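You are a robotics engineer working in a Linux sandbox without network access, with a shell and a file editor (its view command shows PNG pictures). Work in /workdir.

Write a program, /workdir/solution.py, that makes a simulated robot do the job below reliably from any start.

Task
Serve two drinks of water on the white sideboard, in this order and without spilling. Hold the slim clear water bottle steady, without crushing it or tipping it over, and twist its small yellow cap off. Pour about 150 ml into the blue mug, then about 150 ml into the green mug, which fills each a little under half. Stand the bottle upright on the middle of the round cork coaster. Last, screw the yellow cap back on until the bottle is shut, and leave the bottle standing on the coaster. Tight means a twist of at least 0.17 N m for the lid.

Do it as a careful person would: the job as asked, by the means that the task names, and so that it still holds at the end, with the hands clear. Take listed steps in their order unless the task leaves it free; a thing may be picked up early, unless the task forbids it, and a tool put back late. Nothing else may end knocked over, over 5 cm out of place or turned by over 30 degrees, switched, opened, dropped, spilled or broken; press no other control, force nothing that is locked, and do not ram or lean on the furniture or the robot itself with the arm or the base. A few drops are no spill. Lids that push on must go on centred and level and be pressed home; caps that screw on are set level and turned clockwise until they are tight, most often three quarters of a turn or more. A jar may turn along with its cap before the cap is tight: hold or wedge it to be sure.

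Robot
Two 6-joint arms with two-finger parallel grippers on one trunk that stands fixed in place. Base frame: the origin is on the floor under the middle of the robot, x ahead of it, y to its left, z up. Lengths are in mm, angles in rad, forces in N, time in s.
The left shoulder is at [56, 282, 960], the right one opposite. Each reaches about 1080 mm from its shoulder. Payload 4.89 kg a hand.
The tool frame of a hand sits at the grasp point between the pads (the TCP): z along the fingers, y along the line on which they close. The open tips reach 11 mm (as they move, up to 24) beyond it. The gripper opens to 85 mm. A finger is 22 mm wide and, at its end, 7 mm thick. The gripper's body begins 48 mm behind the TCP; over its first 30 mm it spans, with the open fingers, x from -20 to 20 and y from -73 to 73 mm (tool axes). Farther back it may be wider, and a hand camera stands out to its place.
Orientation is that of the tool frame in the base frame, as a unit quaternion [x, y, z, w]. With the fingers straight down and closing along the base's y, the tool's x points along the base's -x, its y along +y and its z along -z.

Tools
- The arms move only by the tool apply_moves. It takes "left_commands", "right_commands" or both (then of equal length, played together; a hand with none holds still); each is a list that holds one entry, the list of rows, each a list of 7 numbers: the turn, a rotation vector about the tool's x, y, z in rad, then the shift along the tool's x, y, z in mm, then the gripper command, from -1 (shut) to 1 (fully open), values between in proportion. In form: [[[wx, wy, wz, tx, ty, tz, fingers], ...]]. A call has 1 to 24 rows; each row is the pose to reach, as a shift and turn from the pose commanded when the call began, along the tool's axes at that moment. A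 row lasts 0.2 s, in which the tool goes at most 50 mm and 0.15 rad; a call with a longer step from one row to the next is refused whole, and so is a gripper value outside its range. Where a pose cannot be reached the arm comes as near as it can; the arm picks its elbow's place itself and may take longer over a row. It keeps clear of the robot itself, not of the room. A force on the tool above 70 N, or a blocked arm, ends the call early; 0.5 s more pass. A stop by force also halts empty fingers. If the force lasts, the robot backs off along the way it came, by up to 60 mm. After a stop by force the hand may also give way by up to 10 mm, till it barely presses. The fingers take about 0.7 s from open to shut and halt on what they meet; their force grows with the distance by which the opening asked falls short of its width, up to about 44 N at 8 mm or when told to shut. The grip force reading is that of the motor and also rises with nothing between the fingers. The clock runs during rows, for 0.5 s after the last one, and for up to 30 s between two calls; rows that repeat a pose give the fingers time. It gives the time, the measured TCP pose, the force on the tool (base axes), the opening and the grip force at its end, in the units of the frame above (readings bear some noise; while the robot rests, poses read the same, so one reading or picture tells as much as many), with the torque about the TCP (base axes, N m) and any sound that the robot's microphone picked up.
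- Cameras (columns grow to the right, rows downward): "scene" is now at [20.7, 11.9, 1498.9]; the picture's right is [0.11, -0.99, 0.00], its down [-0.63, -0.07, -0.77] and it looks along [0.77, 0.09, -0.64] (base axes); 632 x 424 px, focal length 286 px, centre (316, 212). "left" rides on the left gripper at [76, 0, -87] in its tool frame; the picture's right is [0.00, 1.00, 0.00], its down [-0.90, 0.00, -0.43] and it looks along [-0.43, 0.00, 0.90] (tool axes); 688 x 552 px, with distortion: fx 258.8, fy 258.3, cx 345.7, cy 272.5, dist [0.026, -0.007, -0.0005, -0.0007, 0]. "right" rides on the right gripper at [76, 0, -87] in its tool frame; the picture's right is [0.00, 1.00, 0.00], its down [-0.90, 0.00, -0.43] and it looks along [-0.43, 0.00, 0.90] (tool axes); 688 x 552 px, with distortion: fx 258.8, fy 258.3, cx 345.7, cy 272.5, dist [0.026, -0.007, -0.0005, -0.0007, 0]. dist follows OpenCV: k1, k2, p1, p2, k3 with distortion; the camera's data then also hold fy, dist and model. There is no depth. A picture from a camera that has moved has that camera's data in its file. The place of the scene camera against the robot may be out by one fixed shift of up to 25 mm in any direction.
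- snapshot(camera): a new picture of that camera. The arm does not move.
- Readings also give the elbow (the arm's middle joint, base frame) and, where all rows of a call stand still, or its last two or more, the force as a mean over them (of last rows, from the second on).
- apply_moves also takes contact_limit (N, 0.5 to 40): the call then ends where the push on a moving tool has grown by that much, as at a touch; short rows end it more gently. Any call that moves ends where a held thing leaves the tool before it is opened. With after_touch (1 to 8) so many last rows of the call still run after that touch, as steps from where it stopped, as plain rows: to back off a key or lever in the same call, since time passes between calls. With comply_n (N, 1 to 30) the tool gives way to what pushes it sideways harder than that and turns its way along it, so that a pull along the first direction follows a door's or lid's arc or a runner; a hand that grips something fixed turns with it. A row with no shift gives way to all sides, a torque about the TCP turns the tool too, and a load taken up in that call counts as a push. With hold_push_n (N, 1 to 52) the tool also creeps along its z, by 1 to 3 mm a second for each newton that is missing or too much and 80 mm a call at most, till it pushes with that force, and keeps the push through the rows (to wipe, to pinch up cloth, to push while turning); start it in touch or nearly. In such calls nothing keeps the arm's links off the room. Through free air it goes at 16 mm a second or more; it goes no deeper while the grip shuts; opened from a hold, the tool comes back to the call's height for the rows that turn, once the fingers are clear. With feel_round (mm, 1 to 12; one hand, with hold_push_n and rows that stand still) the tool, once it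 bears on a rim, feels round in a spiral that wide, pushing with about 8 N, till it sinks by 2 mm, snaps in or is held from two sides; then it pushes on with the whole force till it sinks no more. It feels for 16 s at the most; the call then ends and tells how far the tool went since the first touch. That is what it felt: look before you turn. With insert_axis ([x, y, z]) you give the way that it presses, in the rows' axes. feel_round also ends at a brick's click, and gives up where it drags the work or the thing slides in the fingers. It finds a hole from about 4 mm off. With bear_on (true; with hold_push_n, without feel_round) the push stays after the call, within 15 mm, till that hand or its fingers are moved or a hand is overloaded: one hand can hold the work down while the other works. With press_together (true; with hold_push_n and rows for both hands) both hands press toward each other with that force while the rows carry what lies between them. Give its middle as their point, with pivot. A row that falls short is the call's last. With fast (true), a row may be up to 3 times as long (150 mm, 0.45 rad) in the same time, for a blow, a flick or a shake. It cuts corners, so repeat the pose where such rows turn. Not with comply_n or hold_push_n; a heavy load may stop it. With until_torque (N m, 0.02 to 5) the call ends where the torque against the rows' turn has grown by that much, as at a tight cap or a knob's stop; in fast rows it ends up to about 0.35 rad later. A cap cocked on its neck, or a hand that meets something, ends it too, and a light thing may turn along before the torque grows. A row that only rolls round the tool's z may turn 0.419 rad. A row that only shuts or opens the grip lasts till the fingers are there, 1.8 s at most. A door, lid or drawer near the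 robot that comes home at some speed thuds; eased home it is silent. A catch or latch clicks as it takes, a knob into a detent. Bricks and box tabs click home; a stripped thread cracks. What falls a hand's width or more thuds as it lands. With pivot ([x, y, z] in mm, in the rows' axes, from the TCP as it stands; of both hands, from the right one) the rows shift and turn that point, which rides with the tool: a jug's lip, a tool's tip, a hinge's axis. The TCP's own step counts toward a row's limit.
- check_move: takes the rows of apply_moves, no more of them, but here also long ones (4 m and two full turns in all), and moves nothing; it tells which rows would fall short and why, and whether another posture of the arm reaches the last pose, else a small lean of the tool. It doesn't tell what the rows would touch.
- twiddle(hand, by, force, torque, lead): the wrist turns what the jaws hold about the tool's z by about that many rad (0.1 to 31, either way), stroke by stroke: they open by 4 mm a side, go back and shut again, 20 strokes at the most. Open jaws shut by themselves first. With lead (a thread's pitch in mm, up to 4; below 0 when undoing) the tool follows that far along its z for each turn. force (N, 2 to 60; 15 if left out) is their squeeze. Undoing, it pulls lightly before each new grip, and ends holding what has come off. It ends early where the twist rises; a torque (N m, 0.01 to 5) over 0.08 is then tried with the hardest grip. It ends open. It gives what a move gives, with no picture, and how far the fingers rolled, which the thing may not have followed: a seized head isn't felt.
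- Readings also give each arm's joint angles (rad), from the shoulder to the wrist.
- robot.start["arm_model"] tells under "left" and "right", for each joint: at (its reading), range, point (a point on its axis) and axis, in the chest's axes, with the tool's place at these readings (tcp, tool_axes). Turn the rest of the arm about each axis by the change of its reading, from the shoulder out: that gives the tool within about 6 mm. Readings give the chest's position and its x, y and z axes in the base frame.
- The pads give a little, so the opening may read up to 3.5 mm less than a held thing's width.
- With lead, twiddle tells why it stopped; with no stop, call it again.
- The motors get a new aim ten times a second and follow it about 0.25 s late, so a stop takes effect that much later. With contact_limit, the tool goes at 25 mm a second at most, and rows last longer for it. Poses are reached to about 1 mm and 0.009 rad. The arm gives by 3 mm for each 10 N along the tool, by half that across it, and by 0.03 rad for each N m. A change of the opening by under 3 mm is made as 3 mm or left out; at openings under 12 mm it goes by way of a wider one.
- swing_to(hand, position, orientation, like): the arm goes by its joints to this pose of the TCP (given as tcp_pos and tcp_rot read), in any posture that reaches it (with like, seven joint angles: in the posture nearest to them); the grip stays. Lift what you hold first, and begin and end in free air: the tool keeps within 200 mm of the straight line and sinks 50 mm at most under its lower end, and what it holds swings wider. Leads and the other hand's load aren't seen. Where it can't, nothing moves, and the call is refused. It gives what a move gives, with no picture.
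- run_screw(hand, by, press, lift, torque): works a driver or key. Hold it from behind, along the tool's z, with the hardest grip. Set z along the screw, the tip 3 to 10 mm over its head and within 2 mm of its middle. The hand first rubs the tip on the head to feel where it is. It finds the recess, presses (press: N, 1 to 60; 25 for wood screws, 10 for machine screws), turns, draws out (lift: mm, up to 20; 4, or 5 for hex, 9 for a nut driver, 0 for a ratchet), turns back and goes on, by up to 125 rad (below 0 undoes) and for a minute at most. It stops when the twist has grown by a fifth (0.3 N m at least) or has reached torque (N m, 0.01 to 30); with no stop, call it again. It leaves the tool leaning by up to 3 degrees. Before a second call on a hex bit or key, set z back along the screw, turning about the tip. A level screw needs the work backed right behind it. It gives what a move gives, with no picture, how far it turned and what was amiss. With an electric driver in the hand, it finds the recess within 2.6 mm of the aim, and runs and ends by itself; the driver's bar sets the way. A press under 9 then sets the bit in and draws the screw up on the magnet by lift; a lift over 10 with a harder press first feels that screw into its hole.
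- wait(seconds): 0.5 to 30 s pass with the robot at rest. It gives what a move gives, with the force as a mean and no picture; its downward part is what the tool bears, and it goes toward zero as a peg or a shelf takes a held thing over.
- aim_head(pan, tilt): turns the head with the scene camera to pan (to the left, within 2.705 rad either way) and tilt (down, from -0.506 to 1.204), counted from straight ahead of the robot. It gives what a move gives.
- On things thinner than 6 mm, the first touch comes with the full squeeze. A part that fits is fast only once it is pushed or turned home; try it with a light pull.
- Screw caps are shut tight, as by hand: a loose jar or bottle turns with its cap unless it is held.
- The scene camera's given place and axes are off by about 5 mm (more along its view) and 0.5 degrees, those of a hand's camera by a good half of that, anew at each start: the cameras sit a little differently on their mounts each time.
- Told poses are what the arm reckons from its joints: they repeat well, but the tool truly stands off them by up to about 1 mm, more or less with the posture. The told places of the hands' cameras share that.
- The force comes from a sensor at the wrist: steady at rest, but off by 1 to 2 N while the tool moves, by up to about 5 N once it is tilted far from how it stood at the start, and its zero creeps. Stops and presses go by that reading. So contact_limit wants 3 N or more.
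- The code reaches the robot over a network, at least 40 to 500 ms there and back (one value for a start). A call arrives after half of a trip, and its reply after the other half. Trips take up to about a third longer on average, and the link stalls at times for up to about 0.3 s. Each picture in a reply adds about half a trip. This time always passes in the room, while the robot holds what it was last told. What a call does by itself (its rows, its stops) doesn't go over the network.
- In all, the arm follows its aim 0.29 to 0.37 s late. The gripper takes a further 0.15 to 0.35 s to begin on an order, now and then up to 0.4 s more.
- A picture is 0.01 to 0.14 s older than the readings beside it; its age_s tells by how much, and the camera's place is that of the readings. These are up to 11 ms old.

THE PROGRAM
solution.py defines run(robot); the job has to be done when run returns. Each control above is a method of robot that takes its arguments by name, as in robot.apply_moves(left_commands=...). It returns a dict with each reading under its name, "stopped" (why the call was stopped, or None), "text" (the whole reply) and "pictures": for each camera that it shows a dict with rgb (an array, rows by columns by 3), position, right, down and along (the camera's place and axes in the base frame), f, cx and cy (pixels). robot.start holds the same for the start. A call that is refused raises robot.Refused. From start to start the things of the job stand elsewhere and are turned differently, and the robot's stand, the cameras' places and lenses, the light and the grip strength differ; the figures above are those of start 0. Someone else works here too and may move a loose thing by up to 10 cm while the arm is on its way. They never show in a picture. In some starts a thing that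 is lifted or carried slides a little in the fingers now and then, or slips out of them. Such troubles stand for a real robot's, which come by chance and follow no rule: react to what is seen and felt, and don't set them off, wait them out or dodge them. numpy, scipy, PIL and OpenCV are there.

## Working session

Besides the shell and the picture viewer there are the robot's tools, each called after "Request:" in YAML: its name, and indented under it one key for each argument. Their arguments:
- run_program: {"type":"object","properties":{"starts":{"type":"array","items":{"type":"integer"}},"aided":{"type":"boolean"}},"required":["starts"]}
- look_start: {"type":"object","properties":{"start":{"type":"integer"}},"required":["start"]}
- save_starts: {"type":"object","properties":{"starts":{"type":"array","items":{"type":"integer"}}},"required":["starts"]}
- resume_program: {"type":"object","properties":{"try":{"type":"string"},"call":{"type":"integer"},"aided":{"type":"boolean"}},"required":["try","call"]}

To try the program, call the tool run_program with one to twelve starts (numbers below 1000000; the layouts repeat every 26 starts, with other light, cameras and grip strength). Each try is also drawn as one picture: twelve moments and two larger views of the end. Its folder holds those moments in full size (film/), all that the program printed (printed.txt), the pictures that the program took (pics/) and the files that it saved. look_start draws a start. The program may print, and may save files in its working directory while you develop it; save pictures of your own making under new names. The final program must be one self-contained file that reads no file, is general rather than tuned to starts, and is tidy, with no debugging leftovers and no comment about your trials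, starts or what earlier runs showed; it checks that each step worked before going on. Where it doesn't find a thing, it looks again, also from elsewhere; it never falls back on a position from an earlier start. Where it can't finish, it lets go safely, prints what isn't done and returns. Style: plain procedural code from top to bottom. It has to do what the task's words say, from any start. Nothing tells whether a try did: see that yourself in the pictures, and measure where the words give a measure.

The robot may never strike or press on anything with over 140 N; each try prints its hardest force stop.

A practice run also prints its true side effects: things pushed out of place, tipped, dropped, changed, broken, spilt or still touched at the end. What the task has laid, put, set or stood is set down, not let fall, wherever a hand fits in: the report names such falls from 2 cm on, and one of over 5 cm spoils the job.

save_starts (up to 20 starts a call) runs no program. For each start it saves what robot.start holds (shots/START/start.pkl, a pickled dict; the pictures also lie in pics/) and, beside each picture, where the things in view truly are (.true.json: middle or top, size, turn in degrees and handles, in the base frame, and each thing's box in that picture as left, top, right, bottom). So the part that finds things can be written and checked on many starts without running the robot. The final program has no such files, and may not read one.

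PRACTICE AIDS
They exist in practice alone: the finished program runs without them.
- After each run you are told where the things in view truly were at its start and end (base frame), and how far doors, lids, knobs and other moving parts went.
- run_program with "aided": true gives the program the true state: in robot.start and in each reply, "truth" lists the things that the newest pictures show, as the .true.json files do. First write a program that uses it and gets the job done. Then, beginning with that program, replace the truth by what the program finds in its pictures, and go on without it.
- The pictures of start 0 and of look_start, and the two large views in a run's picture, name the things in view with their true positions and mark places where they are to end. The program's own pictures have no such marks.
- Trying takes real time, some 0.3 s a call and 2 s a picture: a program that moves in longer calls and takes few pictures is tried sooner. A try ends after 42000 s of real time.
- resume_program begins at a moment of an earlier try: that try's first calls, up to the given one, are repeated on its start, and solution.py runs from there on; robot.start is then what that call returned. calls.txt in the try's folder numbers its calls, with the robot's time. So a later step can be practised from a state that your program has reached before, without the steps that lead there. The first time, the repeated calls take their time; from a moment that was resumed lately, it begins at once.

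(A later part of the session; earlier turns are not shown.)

```bash
cd /workdir && cat src/a_head.py src/e_move.py src/g_bottle.py
```

```text
"""Serve two drinks of water from a screw-cap bottle.

One hand holds the bottle from the side and pours, the other works the cap from above.
Lengths are in mm, angles in rad, forces in N and volumes in ml, in the base frame.
"""
import itertools
import re

import cv2
import numpy as np
from scipy.ndimage import map_coordinates
from scipy.optimize import least_squares
from scipy.spatial.transform import Rotation, Slerp

UP = np.array([0.0, 0.0, 1.0])
SIDE = {"left": 1.0, "right": -1.0}
OTHER = {"left": "right", "right": "left"}

DRINK, DRINK_SLACK = 150.0, 20.0
POUR_RATE = 36.0
STREAM_LAG = ((110, 260), (18, 0))  # water left in the bottle, and what the stream then lags by
AIM_TILT = 0.8
TIGHT = 0.27
TRIES = 10

# The things of the job.
MUGS = ("blue mug", "green mug")
MUG_RADIUS, MUG_HEIGHT = 39.0, 95.0
MUG_INSIDE, MUG_FLOOR = 34.9, 7.0
COASTER_HEIGHT = 6.0
CAP_RADIUS, CAP_HEIGHT, CAP_SEAT = 15.7, 12.7, 203.3
LIP_HEIGHT, LIP_RADIUS = 213.0, 10.9
BOTTLE_INSIDE = ((2, 4, 12, 128, 140, 188, LIP_HEIGHT),  # heights, and the radii at them
                 (1, 26, 31.4, 31.4, 29, LIP_RADIUS, LIP_RADIUS))
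BOTTLE_WIDTH = 64.0
WATER_TINT = (0.1, 0.03)  # logarithms of green over red and of blue over green
GRIP_HEIGHT = 112.0
STANDOFF = 70.0

# The room that each thing takes up, as cylinders: shift toward the handle, radius, height.
BULK = {
    "blue mug": [(0, 39, 95), (48, 12, 88), (66, 12, 84)],
    "green mug": [(0, 39, 95), (48, 12, 88), (66, 12, 84)],
    "coaster": [(0, 50, 6)],
    "bottle": [(0, 33, 165), (0, 17, 220)],
    "cap": [(0, 16, 13)],
}

# The coloured part of each thing: its colour, then the heights and the radii of its lower edge,
# of the two ends of its straight side and of its upper edge.
LOOKS = {
    "blue mug": ("blue", (3.0, 22.0, 68.0, 97.0), (35.4, 35.8, 37.2, 39.0)),
    "green mug": ("green", (3.0, 22.0, 68.0, 97.0), (35.4, 35.8, 37.2, 39.0)),
    "coaster": ("cork", (1.0, 3.0, 5.0, 6.0), (49.3, 49.3, 49.3, 49.3)),
    "shut bottle": ("yellow", (197.6, 205.0, 211.0, 216.2), (15.0, 15.7, 15.7, 14.7)),
    "open bottle": ("yellow", (197.6, 198.5, 200.5, 201.9), (15.8, 15.8, 15.8, 15.5)),
    "cap": ("yellow", (0.3, 2.0, 8.0, 12.7), (15.7, 15.7, 15.7, 14.7)),
}

# Circles at which a colour ends: colour, radius, height, and the side that it lies on (1: outside).
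RIMS = {
    "blue mug": ("blue", 37.3, MUG_HEIGHT, 1),
    "green mug": ("green", 37.3, MUG_HEIGHT, 1),
    "far neck": ("yellow", 15.3, 198.5, -1),
    "near neck": ("yellow", 16.0, 200.3, -1),
}

# Boxes in the frame of the sideboard's top (x toward the wall, y to the left, from its front left
# corner): middle x and y, half sizes along x and y, rounding, height.
BOARD_DEPTH = 450
BOARD = [225, -750, 225, 750, 0, 0]
WALL = [550, 0, 100, 2000, 0, 2000]
TEA_CORNER = [[345, -1030, 105, 465, 0, 150], [280, -1125, 170, 375, 0, 70],
              [265, -1185, 185, 315, 0, 290]]

# The spray bottle and the tin: colour, points that show it, and the last four figures of a box.
CLUTTER = [
    ("teal", [[-26, y, z] for y in range(-40, 41, 16) for z in (20, 45, 70)]
     + [[0, y, z] for y in (-10, 0, 10) for z in (205, 212, 219)], [12, 42, 22, 275]),
    ("pink", [[x, y, z] for x in (-34, 0, 34) for y in (-34, 0, 34) for z in (8, 60, 110)],
     [28, 28, 18, 118]),
]

# Straight edges of one half of the open gripper that its own camera sees (tool frame).
GRIPPER_EDGES = np.array([
    [[-10.71, 42.59, -26.08], [-10.75, 42.59, 3.16]],
    [[10.83, 7.99, -49.31], [10.80, 14.95, -49.30]],
    [[11.04, -0.42, -51.60], [10.76, 6.06, -49.76]],
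    [[17.33, 20.12, -60.53], [17.38, 29.70, -49.35]],
    [[17.70, 38.46, -57.24], [17.94, 31.61, -65.23]],
    [[-11.01, 59.41, -57.46], [-10.69, 60.77, -45.35]],
    [[12.64, 73.01, -44.14], [12.69, 71.65, -54.48]],
    [[9.70, 45.34, 8.76], [10.52, 50.10, 7.88]],
])

# The arms.
SHOULDER = {"left": np.array([60.0, 420.0, 960.0]), "right": np.array([60.0, -420.0, 960.0])}
UPPER_ARM, FOREARM, ARM_OFFSET, WRIST_LINK, HAND_LENGTH = 425.0, 392.0, 133.5, 100.0, 242.0
ARM_RADIUS = 58.0
ARM_GIVE = 0.3

# Balls (x, y, z, radius) that cover a hand, in its tool frame, and the bottle, from its foot.
HAND_BALLS = np.array(
    [[0, side * y, z, radius] for side in (-1, 1) for y, z, radius in
     ((46, 2, 13), (50, -22, 15), (61, -47, 14), (46, -70, 16), (25, -60, 19))]
    + [[-36, y, z, 27] for y in (-14, 14) for z in (-88, -110)]
    + [[0, 0, z, 42] for z in (-98, -125, -155, -185, -215)]
    + [[0, 0, -242, 58], [76, 0, -97, 23]], float)
HAND_SLACK = 15.0
BOTTLE_BALLS = np.array(
    [[10, y, z, 10] for y, z in ((-23, 0), (23, 0), (0, -23), (0, 23))]
    + [[x, 0, 0, 33] for x in (32, 55, 78, 101, 125)]
    + [[152, 0, 0, 25], [175, 0, 0, 17], [199, 0, 0, 17]], float)

# Places from which the left hand's camera overlooks the sideboard: position, yaw, lean.
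# The right hand's are their mirror images.
LOOKOUTS = [([580, 270, 1240], -0.3, 0.45), ([730, 210, 1240], -0.1, 0.1),
            ([700, 430, 1240], -0.3, 0.25), ([560, 150, 1270], 0.0, 0.45)]
SAFE_HEIGHT, CAP_TRAVEL = 370.0, 305.0
HANDS_APART = 330.0


# ---------------------------------------------------------------- moving

def need(condition, trouble):
    if not condition:
        raise RuntimeError(trouble)


def reading(job, hand, name):
    return np.array(job["now"][f"{hand}_{name}"])


def tool_pose(job, hand):
    axes = Rotation.from_quat(reading(job, hand, "tcp_rot")).as_matrix()
    return reading(job, hand, "tcp_pos"), axes


def is_holding(job, hand):
    return reading(job, hand, "finger_gap") > job["opening"][hand] + 1.2


def steps_to(position, axes, goal, goal_axes):
    """The fewest rows that lead from one pose to another."""
    turn = turn_between(axes, goal_axes)
    count = int(max(np.linalg.norm(goal - position) / 49, np.linalg.norm(turn) / 0.145)) + 1
    return [(position + (goal - position) * part, axes @ rotation(turn * part))
            for part in np.arange(1, count + 1) / count]


def play(job, hand, poses, **options):
    """Move through poses, one to a row. Gives the reason if the move was stopped.

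    A stop for a lost load doesn't count while the fingers show that they still hold it.
    """
    poses = list(poses)
    for _ in range(40):
        position, axes = tool_pose(job, hand)
        poses = steps_to(position, axes, *poses[0]) + poses[1:]
        rows = [[*turn_between(axes, a), *(p - position) @ axes, job["opening"][hand] / 42.5 - 1]
                for p, a in poses[:24]]
        options[f"{hand}_commands"] = [np.round(rows, 6).tolist()]
        job["now"] = job["robot"].apply_moves(**options)
        stopped = job["now"]["stopped"]
        alarm = re.search(r"row (\d+) \((\w+) hand\): the held thing left", stopped or "")
        if stopped and not (alarm and (is_holding(job, alarm[2]) or job["opening"][alarm[2]] > 60)):
            return stopped
        poses = poses[max(int(alarm[1]) - 1, 1) if alarm else 24:]
        if not poses:
            return None
    return stopped


def travel(job, hand, poses, pace=1.0):
    """Move smoothly through poses, and make sure that the hand arrives."""
    positions, axes = (np.array(part) for part in zip(tool_pose(job, hand), *poses))
    turns = Rotation.from_matrix(axes)
    rows = np.maximum(np.linalg.norm(np.diff(positions, axis=0), axis=1) / 45,
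                      (turns[:-1].inv() * turns[1:]).magnitude() / 0.14) / pace
    marks = np.r_[0, np.cumsum(rows + 1e-6)]
    calls = int(marks[-1] // 21) + 1
    speeds = np.tile(np.convolve(np.ones(int(marks[-1] / calls) + 1), [1, 1, 1]), calls)
    times = np.minimum(np.cumsum(speeds) / speeds.sum(), 1) * marks[-1]
    path = np.column_stack([np.interp(times, marks, column) for column in positions.T])
    stopped = play(job, hand, zip(path, Slerp(marks, turns)(times).as_matrix()))
    need(not stopped, stopped)
    need(np.linalg.norm(tool_pose(job, hand)[0] - path[-1]) < 8, f"the {hand} hand fell short")


def settle(job, hand, position, axes):
    """Go to a nearby pose as exactly as the arm can."""
    for _ in range(4):
        travel(job, hand, [(position, axes)], 0.4)
        if np.linalg.norm(tool_pose(job, hand)[0] - position) < 0.7:
            break


def aloft(job, position, height=SAFE_HEIGHT):
    return np.r_[position[:2], max(position[2], job["corner"][2] + height)]


def below(job, hand):
    return np.r_[tool_pose(job, hand)[0][:2], job["corner"][2]]


def hand_turn(hand, position, axes):
    """How far a hand that points down is turned from the line of its arm."""
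    return wrap(bearing(-axes[:, 0]) - bearing(position - SHOULDER[hand]))


def hop(job, hand, position, axes, height=SAFE_HEIGHT):
    """Go to a pose by way of the free air above the sideboard, without winding up the wrist."""
    corners = [within_reach(hand, aloft(job, place, height), frame)
               for place, frame in (tool_pose(job, hand), (position, axes))]
    turns = [hand_turn(hand, *corner) for corner in corners]
    if not is_level(axes) and np.ptp(turns) > 2:
        middle = (corners[0][0] + corners[1][0]) / 2
        yaw = bearing(middle - SHOULDER[hand]) + np.mean(turns)
        corners.insert(1, within_reach(hand, middle, down_hand(yaw)))
    travel(job, hand, corners + [(position, axes)])


def is_idle(job, hand):
    position, axes = tool_pose(job, hand)
    return not is_level(axes) and position[2] > job["corner"][2] + SAFE_HEIGHT + 10


def way_out(job, hand, clear_of=()):
    """How far to its side a hand has to keep, to be well clear of the other hand's work."""
    work = [tool_pose(job, OTHER[hand])[0], *clear_of]
    return max(SIDE[hand] * place[1] for place in work) + HANDS_APART


def rest(job, hand, level=False, clear_of=()):
    """Take a hand aloft and to its side, its fingers level or down."""
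    side, out = SIDE[hand], max(way_out(job, hand, clear_of), 270)
    place = np.array([580, side * out, job["corner"][2] + SAFE_HEIGHT + 50])
    poses = {False: (place, down_hand(-side * out / 900, 0.45)),
             True: (place + [60, 60 * side, 0], level_hand(-0.2 * side))}
    position, axes = tool_pose(job, hand)
    was_level = bool(is_level(axes))
    if np.linalg.norm(poses[was_level][0] - position) > 30:
        hop(job, hand, *poses[was_level])
    if was_level != level:
        position, axes = poses[level]
        job["now"] = job["robot"].swing_to(
            hand=hand, position=position.tolist(),
            orientation=Rotation.from_matrix(axes).as_quat().tolist(),
            like=arm_posture(hand, position, axes)[0].tolist())


def make_way(job, hand, places):
    """Take the other hand out of the way of a hand that is about to go to some places."""
    if is_idle(job, OTHER[hand]):
        rest(job, OTHER[hand], clear_of=places)


def set_fingers(job, hand, opening):
    job["opening"][hand] = opening
    play(job, hand, [tool_pose(job, hand)] * 3)


def raise_hand(job, hand, height):
    position, axes = tool_pose(job, hand)
    travel(job, hand, [(position + UP * height, axes)], 0.3)


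def ease_off(job, hand):
    """Take the push off a hand, whose arm has given way under it."""
    for _ in range(5):
        position, axes = tool_pose(job, hand)
        push = max(reading(job, hand, "wrist_force")[2], 0)
        play(job, hand, [(position + UP * ARM_GIVE * push, axes)])
        if push < 7:
            break


def lower_to_touch(job, hand, depth, force):
    position, axes = tool_pose(job, hand)
    poses = [(position - UP * down, axes) for down in np.linspace(0, depth, 25)[1:]]
    touched = play(job, hand, poses, contact_limit=force)
    need(touched, f"the {hand} hand felt nothing under its load")


# ---------------------------------------------------------------- the bottle

def reach_round_bottle(job, hand):
    """Bring a hand's open fingers round the standing bottle, from the side."""
    name = job["bottle"]
    look_again(job, name)
    make_way(job, hand, [job["places"][name]])
    rest(job, hand, level=True)
    for _ in range(4):
        need(name in job["seen"], "the bottle is not to be seen")
        foot = job["places"][name]
        yaw, room = plan_side_grip(job, hand, foot)
        need(room > -4, "there is no room for the hand beside the bottle")
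        standoff, axes = foot + UP * GRIP_HEIGHT - STANDOFF * heading(yaw), level_hand(yaw)
        hop(job, hand, standoff + UP * 140, axes)
        if not look_again(job, name) and name in job["seen"]:
            need(not play(job, hand, [(standoff, axes)], contact_limit=8), "the hand met something")
            need(centre_on_bottle(job, hand), "the bottle isn't where the hand comes for it")
            return
    raise RuntimeError("the things don't stay where they are")


def centre_on_bottle(job, hand):
    """Put the grasp point on the axis of the bottle just ahead. Tells whether it was seen there."""
    name = job["bottle"]
    axes = level_hand(bearing(tool_pose(job, hand)[1][:, 2]))
    for _ in range(2):
        feet = around(job["places"][name], 14, 1.5, np.arange(-6, 7))
        foot = find([look(job, hand)], name, feet, True)
        if foot is None:
            return False
        job["places"][name] = foot
        position, goal = tool_pose(job, hand)[0], foot + UP * GRIP_HEIGHT
        in_line = goal + axes[:, 2] * ((position - goal) @ axes[:, 2])
        travel(job, hand, [(in_line, axes), (goal, axes)], 0.3)
    return True


def grip_bottle(job, hand):
    """Close the fingers step by step, till they hold the soft bottle without crushing it."""
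    for opening in (66, 57, 54):
        set_fingers(job, hand, opening)
        job["now"] = job["robot"].wait(seconds=0.7)
        if opening < 60 and reading(job, hand, "grip_force") > 8:
            break
    need(reading(job, hand, "finger_gap") > opening + 0.8, "the fingers missed the bottle")
    job["holder"] = hand
    measure_hold(job)


def take_bottle(job, hand):
    reach_round_bottle(job, hand)
    grip_bottle(job, hand)


def has_sunk(job):
    """Whether the bottle is seen to have slid far down in the fingers since the last look."""
    before = job["hold"][0]
    measure_hold(job)
    return job["hold"][0] < before - 10


def carry(job, goal, axes):
    """Carry the upright bottle to a pose, and see that it comes up and along with the hand."""
    hand, route = job["holder"], plan_route(job, goal, axes)
    make_way(job, hand, [position for position, _ in route])
    if not job["lifted"]:
        job["lifted"] = True
        travel(job, hand, route[:3], 0.4)
        if has_sunk(job):
            set_bottle_down(job, job["places"][job["bottle"]])
            raise RuntimeError("the bottle slid down as it was lifted")
        route = route[3:]
    travel(job, hand, route[:-3], 0.6)
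    need(not has_sunk(job), "the bottle slid down on the way")
    travel(job, hand, route[-3:], 0.6)


def carry_over(job, foot):
    """Carry the bottle to a place and hold it just above."""
    axes = level_hand(plan_side_grip(job, job["holder"], foot)[0])
    carry(job, foot + UP * 20 - axes @ job["hold"], axes)


def stand_nearby(job, room_for):
    """Stand the bottle on a near spot that leaves enough room, and keep hold of it."""
    hand = job["holder"]
    spot = free_spot(job, tool_pose(job, hand)[0],
                     lambda foot: min(plan_side_grip(job, hand, foot)[1], room_for(foot)))
    need(spot is not None, "there is no free spot for the bottle")
    carry_over(job, spot)
    set_bottle_down(job, spot)


def set_bottle_down(job, foot):
    """Lower the bottle on to a place just below it, right it if it leans, and keep hold of it."""
    hand = job["holder"]
    axes = level_hand(bearing(tool_pose(job, hand)[1][:, 2]))
    measure_hold(job)
    to_foot = axes @ along_bottle(job, 0)
    settle(job, hand, foot + UP * 6 - to_foot, axes)
    lower_to_touch(job, hand, 18, 5)
    position = tool_pose(job, hand)[0]
    job["places"][job["bottle"]], job["lifted"] = position + to_foot, False
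    if abs(lean := to_foot @ axes[:, 2]) > 15:
        travel(job, hand, [(position + lean * axes[:, 2], axes)], 0.1)


def grip_afresh(job):
    """Let the standing bottle settle upright, and hold it again."""
    hand, job["holder"] = job["holder"], None
    set_fingers(job, hand, 70)
    set_fingers(job, hand, 85)
    need(centre_on_bottle(job, hand), "the bottle doesn't stand where it was put")
    grip_bottle(job, hand)


def release_bottle(job, hand):
    """Open the fingers and draw the hand back and up."""
    job["holder"] = None
    set_fingers(job, hand, 85)
    position, axes = tool_pose(job, hand)
    ahead = (job["places"][job["bottle"]] - position) @ axes[:, 2]
    if is_upright(axes):
        back = np.clip(STANDOFF - ahead, 0, STANDOFF)
        travel(job, hand, [(position - back * axes[:, 2], axes)], 0.4)
    rest(job, hand)


def hold_firmly(job):
    """See to it that a hand holds the bottle as it should, and grip it anew if it has slid."""
    if job["holder"] is None:
        take_bottle(job, nearer_hand(job))
    measure_hold(job)
    if slide(job) > 4:
        stand_nearby(job, lambda foot: np.inf)
        grip_afresh(job)


def hand_over(job):
    """Pass the bottle to the other hand by standing it where both can reach it."""
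    hand = job["holder"]
    stand_nearby(job, lambda foot: plan_side_grip(job, OTHER[hand], foot)[1])
    release_bottle(job, hand)
    take_bottle(job, OTHER[hand])


def stand_on_coaster(job):
    for _ in range(6):
        hold_firmly(job)
        look_again(job, "coaster")
        if plan_side_grip(job, job["holder"], job["places"]["coaster"])[1] < 5:
            hand_over(job)
        carry_over(job, job["places"]["coaster"] + UP * COASTER_HEIGHT)
        if look_again(job, "coaster"):
            continue
        need("coaster" in job["seen"], "the coaster is not to be seen")
        set_bottle_down(job, job["places"]["coaster"] + UP * COASTER_HEIGHT)
        grip_afresh(job)
        if off_coaster(job) < 5:
            return
    raise RuntimeError("the bottle doesn't come to stand on the middle of the coaster")


def nearer_hand(job):
    foot = job["places"][job["bottle"]]
    return max(SIDE, key=lambda hand: min(plan_side_grip(job, hand, foot)[1], 5))


def off_coaster(job):
    return flat_distance(job["places"][job["bottle"]], job["places"]["coaster"])
```

```bash
cd /workdir && cat src/h_pour.py src/j_main.py src/f_look.py; cat dev/l; ls runs | tail -40
```

```text
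# ---------------------------------------------------------------- pouring

def tilt_bottle(job, name, plan, start, end):
    positions, axes, _ = pour_poses(job, name, *plan, np.linspace(start, end, 20))
    travel(job, job["holder"], zip(positions, axes), 0.6)


def right_bottle(job):
    """Bring a tilted bottle upright, raising it clear of what is under it."""
    hand = job["holder"]
    position, axes = tool_pose(job, hand)
    upright = level_hand(bearing(axes[:, 2]))
    turns = axes @ rotation(np.outer(np.linspace(0, 1, 12), turn_between(axes, upright)))
    lifts = lift_needed(job, position + np.zeros((12, 3)), turns, laden_balls(job), 10)
    if not is_upright(axes):
        travel(job, hand, zip(position + np.outer(np.maximum.accumulate(lifts.clip(0)), UP), turns))


def aim_at_mug(job, name):
    """Bring the half tilted bottle's lip over a mug. Gives the plan of the pour."""
    look_again(job, name)
    for _ in range(5):
        hold_firmly(job)
        plan = plan_pour(job, name)
        if plan is None:
            hand_over(job)
            continue
        positions, axes, _ = pour_poses(job, name, *plan, np.linspace(0, AIM_TILT, 20))
        carry(job, positions[0], axes[0])
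        if look_again(job):
            continue
        travel(job, job["holder"], zip(positions, axes), 0.6)
        aim = job["places"][name]
        foot = find_rim([measure_hold(job)], name, around(aim, 45, 0.75), 0.2)
        if foot is not None:
            job["places"][name] = foot
            if flat_distance(foot, aim) < 14 and slide(job) < 9:
                return plan
        travel(job, job["holder"], zip(positions[::-1], axes[::-1]), 0.6)
        look_again(job, name)
    raise RuntimeError(f"the bottle can't be brought over the {name}")


def tip_out(job, name, plan, amount):
    """Pour an amount in one even stream, by tilting on as fast as the bottle empties.

    The emptier and so the flatter the bottle is, the more the stream lags behind the tilt.
    """
    rows = int(np.clip(amount / POUR_RATE / 0.2, 4, 20))
    left = job["water"] - amount
    brink = tilt_for(job["water"] + 25, 0)
    lag = np.interp(left, *STREAM_LAG)
    running = tilt_for(np.linspace(job["water"], left - lag, rows), amount / (0.2 * rows))
    tilts = np.r_[running[0], running[0], running, running[-1] - 0.13, running[-1] - 0.26]
    tilts = np.minimum(tilts, brink + 0.11 * np.arange(1, len(tilts) + 1))
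    tilt_bottle(job, name, plan, AIM_TILT, brink)
    stopped = play(job, job["holder"], zip(*pour_poses(job, name, *plan, tilts)[:2]))
    need(not stopped, f"the pour was stopped: {stopped}")
    job["water"] = left
    job["served"][name] += amount
    tilt_bottle(job, name, plan, tilts[-1], AIM_TILT)


def gauge_mug(job, name, plan, least):
    """See how much the mug holds, if need be with the camera tilted farther over it."""
    amount = water_in_mug(job, name, least)
    if amount is None:
        tilt_bottle(job, name, plan, AIM_TILT, AIM_TILT + 0.2)
        amount = water_in_mug(job, name, least)
        tilt_bottle(job, name, plan, AIM_TILT + 0.2, AIM_TILT)
    if amount is None:
        print(f"The level in the {name} is not to be seen; going by the bottle's tilt.")
    else:
        job["served"][name] = amount


def pour(job, name):
    """Pour a drink, and top it up if the mug shows that it is short."""
    plan = aim_at_mug(job, name)
    while (before := job["served"][name]) < DRINK - DRINK_SLACK:
        need(job["water"] > DRINK_SLACK, "the bottle is empty")
        tip_out(job, name, plan, DRINK - before)
        gauge_mug(job, name, plan, before + 10)
    print(f"The {name} holds about {job['served'][name]:.0f} ml.")
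    tilt_bottle(job, name, plan, AIM_TILT, 0)


# ---------------------------------------------------------------- the job

def free_cap_hand(job):
    if is_level(tool_pose(job, "right")[1]):
        return
    if holds_cap(job) and job["bottle"] == "open bottle":
        put_cap_down(job)
    elif job["opening"]["right"] < 50:
        let_go_of_cap(job)
    job["opening"]["right"] = 85
    rest(job, "right")


def free_bottle_hand(job):
    if job["lifted"]:
        ease_off(job, job["holder"])
        raise_hand(job, job["holder"], 10)
    if job["lifted"] and is_holding(job, job["holder"]):
        right_bottle(job)
        measure_hold(job)
        stand_nearby(job, lambda foot: np.inf)
    elif job["lifted"]:
        job["places"][job["bottle"]], job["lifted"] = below(job, job["holder"]), False
    for hand in SIDE:
        if is_level(tool_pose(job, hand)[1]):
            release_bottle(job, hand)


def leave_bottle(job):
    """Take the hands clear, and see that the shut bottle stands on the middle of the coaster."""
    for _ in range(2):
        free_cap_hand(job)
        free_bottle_hand(job)
        look_again(job, "shut bottle")
        need("shut bottle" in job["seen"], "the shut bottle is not to be seen")
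        if off_coaster(job) < 12:
            return
        stand_on_coaster(job)
    raise RuntimeError("the bottle isn't on the middle of the coaster")


def attempt(job, step, *arguments):
    """Run a step, and tell whether it worked."""
    try:
        step(job, *arguments)
    except (RuntimeError, job["robot"].Refused) as trouble:
        print(f"Trouble: {trouble}")
        return False
    return True


def new_job(robot):
    return {"robot": robot, "now": robot.start, "opening": dict.fromkeys(SIDE, 85),
            "mounts": dict.fromkeys(SIDE), "places": {}, "bottle": "shut bottle", "holder": None,
            "lifted": False, "water": None, "served": dict.fromkeys(MUGS, 0.0)}


def work_through(job, steps):
    """Do the steps in turn. After a trouble, free the hands and do the step again."""
    failures = 0
    while steps and failures < TRIES:
        if attempt(job, *steps[0][1:]):
            steps, failures = steps[1:], 0
            continue
        failures += 1
        keep_hold = job["opening"]["right"] < 30 and failures < TRIES
        if job["places"]:
            attempt(job, free_cap_hand)
        if job["places"] and not keep_hold:
            attempt(job, free_bottle_hand)
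    if steps:
        print("Not done:", ", ".join(step[0] for step in steps))


STEPS = [
    ("find the things", survey),
    ("open the bottle", open_bottle),
    ("fill the blue mug", pour, "blue mug"),
    ("fill the green mug", pour, "green mug"),
    ("stand the bottle on the coaster", stand_on_coaster),
    ("screw the cap on", close_bottle),
    ("leave the bottle on the coaster", leave_bottle),
]


def run(robot):
    work_through(new_job(robot), STEPS)


# ---------------------------------------------------------------- looking round

def look(job, hand):
    view = as_view(job["robot"].snapshot(camera=hand)["pictures"][hand])
    if job["mounts"][hand] is None and job["opening"][hand] == 85:
        job["mounts"][hand] = fit_mount(view, *tool_pose(job, hand))
    return view if job["mounts"][hand] is None else shifted(view, job["mounts"][hand])


def survey(job):
    """Find the sideboard and all that stands on it, from as many lookouts as it takes."""
    anywhere = grid(np.arange(450, 1200, 8), np.arange(-750, 750, 8), np.arange(740, 920, 10))
    views = []
    for (x, y, z), yaw, lean in LOOKOUTS:
        for hand, side in SIDE.items():
            travel(job, hand, [([x, side * y, z], down_hand(side * yaw, lean))])
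        views += [look(job, hand) for hand in SIDE]
        if len(views) < 4:
            continue
        feet = [find(views, name, anywhere, True) for name in (*MUGS, "coaster")]
        if any(foot is None for foot in feet):
            continue
        job["corner"], job["board axes"] = find_sideboard(views, np.median(feet, axis=0)[2] - 1)
        places = {name: find(views, name, whole_board(job))
                  for name in (*MUGS, "coaster", "shut bottle")}
        if all(foot is not None for foot in places.values()):
            job["places"] = places
            job["handles"] = {name: find_handle(views, name, places[name]) for name in MUGS}
            job["clutter"] = find_clutter(views, job["corner"], job["board axes"]) + tea_corner(job)
            return
    raise RuntimeError("the bottle, a mug or the coaster is not to be seen")


def track(job, views, name):
    """Find a thing again, where it was or else farther off. Tells whether it was seen."""
    old = job["places"][name]
    near, wide = around(old, 6, 1.5), whole_board(job) if name == "cap" else around(old, 120, 2.5)
    if name == "open bottle":
        feet = (find_rim(views, "far neck", *search) for search in ((wide, 0.9), (near, 0.35)))
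    else:
        feet = (find(views, name, search) for search in (near, wide))
    for foot in feet:
        if foot is not None:
            if name == "open bottle" or any(fits_better(view, name, foot, old) for view in views):
                job["places"][name] = foot
            return True
    return False


def search_from_above(job, hand, name):
    """Look for a thing with an idle hand, from either side of its last place."""
    place = aloft(job, job["places"][name])
    views = []
    for turn in (-0.5, 0.5):
        axes = down_hand(bearing(place - SHOULDER[hand]) + turn, 0.15)
        position = place - 50 * heading(bearing(axes[:, 2]))
        if not is_idle(job, OTHER[hand]):
            position[1] = SIDE[hand] * max(SIDE[hand] * position[1], way_out(job, hand))
        make_way(job, hand, [position])
        hop(job, hand, *within_reach(hand, position, axes))
        views.append(look(job, hand))
    rest(job, hand)
    return track(job, views, name)


def look_again(job, wanted=None):
    """Bring all places up to date, and tell whether any has changed.

    If the wanted thing isn't in view, the idle hands look for it from elsewhere.
    """
    names = {*MUGS, "coaster", wanted} - {None}
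    before = dict(job["places"])
    views = [look(job, hand) for hand in SIDE]
    job["seen"] = {name for name in names if track(job, views, name)}
    for hand in ("right", "left"):
        if wanted in names - job["seen"] and is_idle(job, hand):
            job["seen"] |= {wanted} if search_from_above(job, hand, wanted) else set()
    return any(flat_distance(job["places"][name], before[name]) > 12 for name in names)


def find_in_hand(job, view):
    """The bottle's foot in the frame of the hand, as if it hung straight from its neck, or None."""
    position, axes = tool_pose(job, job["holder"])
    squash = np.ones(3)
    if job["bottle"] == "open bottle":
        squash[1] = (reading(job, job["holder"], "finger_gap") + 1.2) / BOTTLE_WIDTH
    feet = around(-UP * GRIP_HEIGHT, 20, 2, np.arange(-46, 20, 1.5))
    for sway, swing in itertools.product((0.0, -0.33, 0.33), repeat=2):
        hand_axes = level_hand(0.0) @ rotation([0.0, swing, sway])
        righted = hand_axes @ axes.T
        upright = dict(view, position=righted @ (view["position"] - position) / squash,
                       axes=squash[:, None] * righted @ view["axes"])
        foot = find([upright], job["bottle"], feet, True)
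        if foot is not None:
            return (foot + UP * CAP_SEAT) @ hand_axes - [CAP_SEAT, 0, 0]
    return None


def measure_hold(job):
    """See how the bottle sits in the fingers. Gives the view."""
    view = look(job, job["holder"])
    hold = find_in_hand(job, view)
    need(hold is not None, "the bottle has slipped in the fingers")
    job["hold"] = hold
    return view


def water_in_bottle(job):
    """The amount of water in the upright held bottle, from its level, or None."""
    view = measure_hold(job)
    position, axes = tool_pose(job, job["holder"])
    heights = np.arange(0.125, 185, 0.25)
    radii = np.interp(heights, *BOTTLE_INSIDE)
    amounts = np.cumsum(np.pi * radii ** 2) / 4000
    enough = amounts > 2 * DRINK
    middles = position + along_bottle(job, heights) @ axes.T
    tint = -np.linalg.norm(np.diff(np.log(view["rgb"] + 0.02)) - WATER_TINT, axis=2) / 0.015
    best, contrast = find_water_line(view, tint, middles[enough], radii[enough] - 1, np.pi)
    return amounts[enough][best] if contrast > 0.62 else None


def water_in_mug(job, name, least):
    """The amount of water in the mug under the bottle, from its level on the far wall, or None."""
    job["now"] = job["robot"].wait(seconds=2)
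    view = look(job, job["holder"])
    foot = find_rim([view], name, around(job["places"][name], 14, 0.5), 0.2)
    if foot is None:
        return None
    amounts = np.arange(max(least, 30.0), 280.0)
    heights = MUG_FLOOR + 1000 * amounts / (np.pi * MUG_INSIDE ** 2)
    tint = np.log((view["rgb"][..., 2] + 0.02) / (view["rgb"][..., 0] + 0.02)) / 0.05
    best, contrast = find_water_line(view, tint, foot + np.outer(heights, UP), MUG_INSIDE, 0.7)
    return amounts[best] if contrast > 0.8 else None
python3 /workdir/dev/lg.py "$@" | sed 's/; the commanded pose[^[]*//; s/stopped in row/STOP/; s/(right hand): the//; s/(left hand): the//; s/ by the amount asked//; s/on the tool changed by as much as was asked//' | cut -c1-210 | head -60
032_start252
032_start253
033_start243
034_start254
034_start255
034_start266
034_start267
034_start269
034_start272
034_start273
034_start277
034_start279
034_start283
034_start284
034_start285
035_start1000
035_start1001
035_start1002
035_start1003
035_start1004
035_start1005
035_start1006
035_start1007
035_start1008
035_start1009
035_start1010
035_start1011
036_start1012
036_start1013
036_start1014
036_start1015
036_start1016
036_start1017
036_start1018
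036_start1019
036_start1020
036_start1021
036_start1022
036_start1023
037_start1016
```

```bash
cd /workdir && cat dev/lg.py | head -50; head -c 1500 runs/034_start254/log.jsonl; echo; sed -n 118,145p runs/036_start1016/calls.txt; cat runs/036_start1016/printed.txt | head -20
```

```text
import json,sys,glob,numpy as np
def load(run):
    return [json.loads(l) for l in open(f'/workdir/runs/{run}/log.jsonl')]
def line(e):
    if 'fn' in e: return f"    {e['fn']} {e['name']} {np.round(e['out'],1).tolist() if e['out'] is not None else None}"
    r=e['r']; a=e['args']; h=a.get('hand') or a.get('camera') or ('right' if 'right_commands' in a else 'left')
    o=f"{e['n']} {'/'.join(w for w in e['where'][-4:] if w not in('play','travel','look'))} {h[0]}"
    if e['call']=='snapshot': return o+' snap'
    return o+f" t{r['t']} {r[h+'_tcp_pos']} F{r[h+'_wrist_force']} Tz{r[h+'_torque'][2]} g{r[h+'_finger_gap']}/{r[h+'_grip_force']} {r['stopped'] or ''} {r.get('heard','')}".replace(', ',',')
if __name__=='__main__':
    L=load(sys.argv[1]); a=int(sys.argv[2]); b=int(sys.argv[3]) if len(sys.argv)>3 else 9999; n=0
    if a<0: a+=max(e.get('n',0) for e in L)+1
    for e in L:
        n=e.get('n',n)
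        if a<=n<=b:
            o=line(e)
            if 'T' in sys.argv and e.get('r',{}).get('truth'): o+=' '+str([(x['centre'],x['yaw'],x['tilt']) for x in e['r']['truth'] if x.get('size',[0,0,0])[0] in(64,32)]).replace('.0','').replace(', ',',')
            print(o)
{"n": 1, "call": "apply_moves", "where": ["work_through", "survey", "travel", "play"], "args": {"left_commands": [6, [0.067497, -0.446597, 0.294905, -26.8, -20.8, -46.3, 1.0]]}, "r": {"stopped": null, "text": "t: 1.9\nleft_tcp_pos: [580.4, 270.2, 1240.1]\nleft_tcp_rot: [0.145, 0.964, -0.034, 0.221]\nleft_wrist_force: [-2.2, -0.9, 1.4]\nleft_torque: [0.09, -0.17, 0.11]\nleft_finger_gap: 85.3\nleft_grip_force: 0.0\nleft_joint angles: [-0.038, -0.157, 0.0, 1.634, 1.904, 1.424, -0.304]\nleft_elbow: [-6.1, 410.1, 1380.0]\nright_tcp_pos: [525.3, -194.7, 1203.6]\nright_tcp_rot: [0.0, 1.0, 0.0, 0.0]\nright_wrist_force: [-0.1, 0.1, 0.1]\nright_torque: [-0.02, 0.0, 0.01]\nright_finger_gap: 85.3\nright_grip_force: 0.1\nright_joint angles: [0.188, 0.03, 0.0, 1.386, 1.415, 1.571, 0.188]\nright_elbow: [71.1, -411.0, 1384.9]\nleft joints allow a turn about the tool's z of: [2.618, -3.316]\nchest position: [0.1, -0.0, 960.0]\nchest axes: [[1.0, 0.0, 0.0], [0.0, 1.0, 0.0], [0.0, 0.0, 1.0]]\nhead pan, tilt: [-0.284, 0.674]", "t": 1.9, "left_tcp_pos": [580.4, 270.2, 1240.1], "left_tcp_rot": [0.145, 0.964, -0.034, 0.221], "left_wrist_force": [-2.2, -0.9, 1.4], "left_torque": [0.09, -0.17, 0.11], "left_finger_gap": 85.3, "left_grip_force": 0.0, "left_joint angles": [-0.038, -0.157, 0.0, 1.634, 1.904, 1.424, -0.304], "left_elbow": [-6.1, 410.1, 1380.0], "right_tcp_pos": [525.3, -194.7, 1203.6], "right_tcp_rot": [0.0, 1.0, 0.0, 0.0], "right_wrist_force": [-0.1, 0.1, 0.1], "right_torque": [-0.02, 0.
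118 263.2 s snapshot
119 263.8 s snapshot
120 266.8 s apply_moves
121 269.7 s apply_moves
122 269.9 s snapshot
123 271.7 s apply_moves
124 271.9 s snapshot
125 273.6 s apply_moves
126 276.9 s apply_moves
127 278.8 s apply_moves
128 280.8 s apply_moves
129 281.0 s snapshot
130 282.6 s apply_moves
131 282.9 s snapshot
132 284.6 s apply_moves
133 286.5 s apply_moves
134 287.9 s wait
135 289.9 s apply_moves
136 291.0 s apply_moves
137 292.5 s wait
138 294.7 s apply_moves
139 295.8 s apply_moves
140 297.2 s wait
141 297.4 s snapshot
142 300.5 s apply_moves
143 303.9 s apply_moves
144 304.1 s snapshot
145 306.5 s apply_moves
Trouble: the bottle slid down as it was lifted
The blue mug holds about 148 ml.
Trouble: the bottle has slipped in the fingers
Trouble: the fingers missed the bottle
Trouble: the fingers missed the bottle
Trouble: the fingers missed the bottle
Trouble: the fingers missed the bottle
Trouble: the fingers missed the bottle
Trouble: the fingers missed the bottle
Trouble: the fingers missed the bottle
Trouble: the fingers missed the bottle
Trouble: the fingers missed the bottle
Not done: fill the green mug, stand the bottle on the coaster, screw the cap on, leave the bottle on the coaster
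```

```bash
cd /workdir && cat > dev/grips.py <<'E'
import json,glob,sys,re,numpy as np
rows=[]
for f in sorted(glob.glob('runs/0[23]*/log.jsonl')+glob.glob('runs/04*/log.jsonl')):
    if int(f[5:8])<int(sys.argv[1]): continue
    L=[json.loads(l) for l in open(f)]
    cur=[]
    for e in L:
        if 'call' in e and 'grip_bottle' in e['where'] and e['call']!='snapshot':
            a=e['args']
            if e['call']=='apply_moves':
                h='right' if 'right_commands' in a else 'left'
                cmd=(a[h+'_commands'][1][6]+1)*42.5
            r=e['r']
            m=re.search(r'row (\d+)',r['stopped'] or '')
            cur.append((e['n'],('w' if e['call']=='wait' else f'{cmd:.0f}'),r[h+'_finger_gap'],r[h+'_grip_force'],('!'+m[1]) if m else '', 'afresh' if 'grip_afresh' in e['where'] else 'take'))
        elif cur and 'call' in e:
            rows.append((f[5:-10],cur)); cur=[]
for f,cur in rows:
    print(f,cur[0][0],cur[0][5],' '.join(f'{c}{s}:{g}/{F}' for n,c,g,F,s,_ in cur))
E
python3 dev/grips.py 27 > /tmp/g.txt; wc -l /tmp/g.txt; grep -c '!' /tmp/g.txt; grep '!' /tmp/g.txt | cut -c1-170 | head -40; echo; grep -v '!' /tmp/g.txt | grep ^034 | cut -c1-150 | head -45
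```

```text
166 /tmp/g.txt
15
031_start211 94 afresh 66:66.4/0.1 w:66.4/0.0 57!3:60.0/0.2 57:58.0/3.3 w:58.0/3.9 54:56.0/9.3 w:56.0/9.4
031_start211 127 afresh 66:66.4/0.2 w:66.4/0.1 57!3:60.8/0.0 57:58.0/2.7 w:58.0/3.3 54:56.0/9.9 w:56.0/9.3
031_start214 116 afresh 66:66.4/0.1 w:66.4/0.1 57!3:60.5/0.2 57:58.4/4.2 w:58.4/4.1 54:56.1/12.8 w:56.1/12.9
031_start216 110 afresh 66:66.5/0.1 w:66.5/0.1 57!3:59.2/8.4 57:58.8/7.4 w:58.8/6.7 54:56.8/14.5 w:56.8/15.0
031_start216 157 afresh 66:66.0/0.0 w:66.0/0.0 57!3:59.2/0.1 57:57.6/6.3 w:57.6/5.7 54:56.4/10.5 w:56.4/10.7
031_start231 114 take 66:66.3/0.1 w:66.3/0.1 57!3:58.8/5.5 57:58.5/5.2 w:58.5/5.1 54:56.7/11.9 w:56.7/12.2
031_start231 139 afresh 66:66.3/0.0 w:66.3/0.1 57!3:58.0/0.6 w:58.8/4.4 54:56.7/11.6 w:56.7/11.8
032_start252 22 take 66:66.6/0.1 w:66.6/0.0 57!3:59.2/6.4 57:58.9/6.0 w:58.9/5.9 54:57.0/14.2 w:57.0/14.6
032_start252 43 afresh 66:66.6/0.1 w:66.6/0.0 57!3:55.0/26.6 w:58.9/5.4 54:56.3/14.6 w:56.3/14.9
032_start252 96 afresh 66:66.6/0.0 w:66.6/0.1 57!3:58.9/5.7 57:58.9/6.0 w:58.9/5.5 54:57.0/13.6 w:57.0/13.8
032_start252 133 afresh 66:66.6/0.0 w:66.6/0.1 57!3:59.2/5.4 57:58.2/6.9 w:58.2/6.9 54:56.3/14.5 w:56.3/15.3
034_start255 22 take 66:66.3/0.0 w:66.3/0.1 57!3:60.3/5.1 57:58.5/6.4 w:58.5/6.1 54:56.4/14.0 w:56.4/14.1
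034_start283 130 take 66:66.6/0.0 w:66.6/0.0 57!3:59.2/0.1 57:57.6/5.0 w:57.6/4.1 54:56.3/10.9 w:56.3/10.0
034_start285 113 take 66:66.5/0.1 w:66.5/0.1 57!3:59.3/0.7 57:57.8/5.6 w:57.8/5.5 54:55.9/10.3 w:55.9/10.3
034_start285 154 afresh 66:66.5/0.0 w:66.5/0.0 57!3:60.0/0.1 57:58.1/3.6 w:58.1/4.0 54:55.9/12.6 w:55.5/9.9

034_start254 22 take 66:66.4/0.2 w:66.4/0.1 57:59.1/8.1 w:59.1/8.8
034_start254 50 take 66:66.4/0.0 w:66.4/0.0 57:59.1/6.7 w:59.1/6.6 54:57.2/14.5 w:57.2/13.8
034_start254 73 afresh 66:65.9/0.1 w:65.9/0.1 57:58.9/6.6 w:58.9/6.7 54:56.7/13.8 w:56.7/13.9
034_start254 119 take 66:66.4/0.1 w:66.4/0.1 57:58.9/5.8 w:58.9/5.0 54:56.4/12.9 w:56.4/12.4
034_start254 174 afresh 66:65.9/0.0 w:65.9/0.0 57:58.9/4.9 w:58.9/4.4 54:56.4/12.8 w:56.4/12.7
034_start254 201 afresh 66:65.9/0.0 w:65.9/0.0 57:58.9/5.3 w:58.9/4.7 54:56.4/12.9 w:56.4/12.4
034_start255 47 afresh 66:66.0/0.2 w:66.0/0.1 57:58.8/5.7 w:58.8/5.3 54:56.4/15.2 w:56.4/14.3
034_start255 134 afresh 66:66.0/0.0 w:66.0/0.1 57:58.5/6.8 w:58.8/6.3 54:56.4/14.9 w:56.4/14.9
034_start266 22 take 66:66.3/0.1 w:66.3/0.1 57:58.9/5.4 w:58.9/5.0 54:56.4/12.1 w:56.4/12.2
034_start266 45 afresh 66:66.3/0.1 w:66.3/0.0 57:58.9/5.1 w:58.9/5.5 54:56.7/11.4 w:56.7/11.9
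034_start266 125 afresh 66:66.3/0.1 w:66.3/0.1 57:58.9/5.0 w:58.9/4.8 54:56.7/11.5 w:56.7/11.0
034_start267 22 take 66:66.5/0.0 w:66.5/0.0 57:59.3/9.3 w:59.3/7.8 54:57.8/15.4 w:57.8/15.3
034_start267 47 afresh 66:66.5/0.1 w:66.5/0.1 57:59.3/8.6 w:59.3/8.8
034_start267 124 afresh 66:66.1/0.1 w:66.1/0.2 57:58.9/4.2 w:58.9/5.0 54:56.6/10.6 w:56.6/10.8
034_start269 22 take 66:66.3/0.1 w:66.3/0.0 57:59.3/11.4 w:59.3/11.6
034_start269 42 afresh 66:66.0/0.1 w:66.0/0.0 57:58.8/13.3 w:58.8/13.1
034_start269 117 afresh 66:66.0/0.0 w:66.0/0.0 57:59.3/11.3 w:59.3/11.5
034_start272 28 take 66:66.4/0.1 w:66.4/0.1 57:59.5/7.6 w:59.5/7.7 54:57.6/16.2 w:57.6/15.3
034_start272 50 afresh 66:66.0/0.1 w:66.0/0.0 57:59.1/7.5 w:59.1/7.6 54:57.6/13.8 w:57.6/13.7
034_start272 95 take 66:66.0/0.2 w:66.0/0.1 57:58.4/6.6 w:58.8/6.3 54:56.8/12.2 w:56.8/12.7
034_start272 162 take 66:66.4/0.1 w:66.4/0.0 57:59.5/8.4 w:59.5/8.4
034_start272 183 afresh 66:66.4/0.0 w:66.4/0.1 57:59.5/8.3 w:59.5/8.2
034_start273 22 take 66:66.4/0.1 w:66.4/0.0 57:59.2/6.3 w:59.2/6.5 54:57.2/12.8 w:57.2/12.7
034_start273 48 afresh 66:66.4/0.0 w:66.4/0.0 57:58.8/4.6 w:58.8/4.6 54:56.4/11.6 w:56.4/11.5
034_start273 92 take 66:66.0/0.1 w:66.0/0.0 57:58.8/5.9 w:58.8/5.8 54:56.8/12.2 w:56.8/13.0
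034_start273 126 afresh 66:66.4/0.1 w:66.4/0.1 57:58.8/4.4 w:58.8/4.7 54:56.4/12.8 w:56.4/12.1
034_start273 164 afresh 66:66.0/0.0 w:66.0/0.1 57:58.8/5.0 w:58.8/5.1 54:56.4/12.0 w:56.4/12.0
034_start273 206 afresh 66:66.4/0.1 w:66.4/0.1 57:58.8/4.9 w:58.8/4.7 54:56.4/11.5 w:56.4/12.0
034_start273 296 take 66:66.0/0.1 w:66.0/0.0 57:59.2/8.6 w:59.2/8.4
034_start277 22 take 66:66.4/0.1 w:66.4/0.1 57:59.2/6.9 w:59.2/7.4 54:57.6/12.6 w:57.6/13.3
034_start277 51 take 66:65.9/0.1 w:65.9/0.0 57:59.2/5.6 w:59.2/5.1 54:57.3/11.7 w:57.3/11.6
034_start277 79 take 66:66.4/0.2 w:66.4/0.1 57:58.4/6.6 w:58.4/5.5 54:56.8/12.2 w:56.8/12.3
034_start277 102 afresh 66:66.4/0.0 w:66.4/0.0 57:58.4/6.3 w:58.4/6.6 54:56.8/11.9 w:56.8/12.4
034_start277 155 afresh 66:66.4/0.0 w:66.4/0.1 57:58.9/5.3 w:58.9/5.7 54:56.8/12.5 w:56.8/12.3
034_start277 213 afresh 66:66.4/0.1 w:66.4/0.0 57:59.2/4.7 w:59.2/4.8 54:56.8/11.4 w:56.8/10.6
034_start279 22 take 66:66.5/0.1 w:66.5/0.2 57:58.8/10.6 w:58.8/10.8
034_start279 43 afresh 66:66.5/0.2 w:66.5/0.1 57:58.8/9.2 w:58.8/9.6
034_start279 124 afresh 66:66.5/0.0 w:66.5/0.0 57:59.1/8.9 w:59.1/9.2
034_start283 22 take 66:66.6/0.0 w:66.6/0.0 57:59.2/12.8 w:59.2/12.5
034_start283 42 afresh 66:66.6/0.1 w:66.6/0.1 57:58.9/12.3 w:58.9/12.7
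034_start283 154 afresh 66:65.9/0.1 w:65.9/0.1 57:57.9/3.4 w:57.9/3.8 54:56.0/10.3 w:56.0/10.4
034_start284 22 take 66:66.3/0.1 w:66.3/0.0 57:59.7/7.7 w:59.7/8.2
034_start284 43 afresh 66:66.0/0.0 w:66.0/0.2 57:59.1/7.8 w:59.1/7.7 54:57.3/16.1 w:57.3/16.3
034_start284 128 afresh 66:66.3/0.0 w:66.3/0.1 57:59.1/6.3 w:59.1/6.1 54:56.7/14.0 w:56.7/13.7
034_start284 266 take 66:66.3/0.1 w:66.3/0.0 57:59.1/10.1 w:59.1/9.7
```

```bash
cd /workdir && python3 - <<'E' | cut -c1-420 | head -90
import json
for run,ns in (('032_start252',(42,43,44,45,46,47,48)),('031_start231',(141,142)),('034_start285',(156,157,158,159,160))):
    L=[json.loads(l) for l in open(f'runs/{run}/log.jsonl')]
    for e in L:
        if e.get('n') in ns and e['call']!='snapshot':
            r=e['r']
            h='left' if r['left_finger_gap']<80 and r['left_finger_gap']>45 else 'right'
            print(run,e['n'],e['call'],e['args'],r['t'],r[h+'_finger_gap'],r[h+'_grip_force'],r[h+'_wrist_force'],r[h+'_torque'],r[h+'_tcp_pos'])
            if r['stopped']: print('   ',r['stopped'])
            extra=[l for l in r['text'].split('\n') if not l.startswith(('t:','left','right','chest','head'))]
            if extra: print('    X',extra)
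E
```

```text
032_start252 42 apply_moves {'left_commands': [3, [0.000357, 0.003441, -0.002041, 0.825041, 0.043078, 0.152667, 1.0]]} 73.6 85.1 0.0 [0.4, 1.5, -0.8] [-0.18, 0.02, -0.11] [579.6, -269.9, 1230.1]
032_start252 43 apply_moves {'left_commands': [3, [0.0, 0.0, 0.0, 0.0, 0.0, 0.0, 0.552941]]} 75.7 66.6 0.1 [-0.2, -1.3, 0.4] [-0.01, 0.09, 0.26] [657.3, 89.1, 923.8]
032_start252 44 wait {'seconds': 0.7} 77.2 66.6 0.0 [-0.5, -1.5, 0.8] [0.03, 0.15, 0.32] [657.3, 89.1, 923.8]
032_start252 45 apply_moves {'left_commands': [3, [0.0, 0.0, 0.0, 0.0, 0.0, 0.0, 0.341176]]} 79.8 55.0 26.6 [-1.6, -0.7, 1.8] [0.02, 0.14, 0.29] [657.0, 88.9, 924.0]
    stopped in row 3 (left hand): the held thing left the tool; the commanded pose is now the measured one
    X ['stopped in row 3 (left hand): the held thing left the tool; the commanded pose is now the measured one']
032_start252 46 wait {'seconds': 0.7} 81.3 58.9 5.4 [0.0, -2.5, 0.7] [0.01, 0.11, 0.36] [657.2, 88.8, 923.9]
032_start252 47 apply_moves {'left_commands': [3, [0.0, 0.0, 0.0, 0.0, 0.0, 0.0, 0.270588]]} 83.1 56.3 14.6 [-1.0, -0.8, 1.2] [0.06, 0.19, 0.3] [657.1, 88.8, 924.0]
032_start252 48 wait {'seconds': 0.7} 84.6 56.3 14.9 [-1.0, -1.2, 1.4] [0.01, 0.11, 0.32] [657.1, 88.8, 924.0]
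031_start231 141 apply_moves {'right_commands': [3, [0.0, 0.0, 0.0, 0.0, 0.0, 0.0, 0.341176]]} 315.3 58.0 0.6 [-2.6, -0.3, -3.3] [-0.2, -0.54, 0.16] [837.1, -391.7, 938.5]
    stopped in row 3 (right hand): the held thing left the tool; the commanded pose is now the measured one
    X ['stopped in row 3 (right hand): the held thing left the tool; the commanded pose is now the measured one']
031_start231 142 wait {'seconds': 0.7} 316.8 58.8 4.4 [-2.2, -0.3, -3.4] [-0.19, -0.51, 0.16] [837.2, -391.8, 938.5]
034_start285 156 apply_moves {'right_commands': [3, [0.0, 0.0, 0.0, 0.0, 0.0, 0.0, 0.341176]]} 311.6 60.0 0.1 [-1.8, -0.3, 1.3] [-0.09, 0.27, 0.06] [691.6, -354.9, 931.2]
    stopped in row 3 (right hand): the held thing left the tool; the commanded pose is now the measured one
    X ['stopped in row 3 (right hand): the held thing left the tool; the commanded pose is now the measured one']
034_start285 157 apply_moves {'right_commands': [1, [0.0, 0.0, 0.0, -0.000609, 0.020623, 0.198933, 0.341176]]} 312.6 58.1 3.6 [-1.6, -0.3, 1.4] [-0.07, 0.28, 0.05] [691.6, -354.9, 931.2]
034_start285 158 wait {'seconds': 0.7} 313.9 58.1 4.0 [-1.7, -0.3, 1.5] [-0.07, 0.3, 0.06] [691.6, -354.9, 931.2]
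034_start285 159 apply_moves {'right_commands': [3, [0.0, 0.0, 0.0, 0.0, 0.0, 0.0, 0.270588]]} 316.3 55.9 12.6 [-1.7, -0.5, 1.4] [-0.09, 0.25, 0.05] [691.6, -355.0, 931.2]
034_start285 160 wait {'seconds': 0.7} 317.7 55.5 9.9 [-1.9, -0.3, 1.3] [-0.08, 0.27, 0.04] [691.5, -355.0, 931.2]
```

```bash
cd /workdir && cat > solution.py <<'E'
import numpy as np
def run(robot):
    r=robot.start
    hand=min(('left','right'),key=lambda h:r[h+'_tcp_pos'][2])
    def show(tag,r):
        print(tag,r['t'],r[hand+'_finger_gap'],r[hand+'_grip_force'],r[hand+'_wrist_force'],(r['stopped'] or '')[:50],r.get('heard',''))
    def fing(o,n=3):
        r=robot.apply_moves(**{hand+'_commands':[[[0,0,0,0,0,0,round(o/42.5-1,6)]]*n]}); show(f'{o}x{n}',r); return r
    def wait(s=0.7):
        r=robot.wait(seconds=s); show('wait',r); return r
    show('start',r)
    for o in (66,57,54):
        if fing(o)['stopped']: fing(o,1)
        wait()
    wait(1)
E
```

```text
(no output)
```

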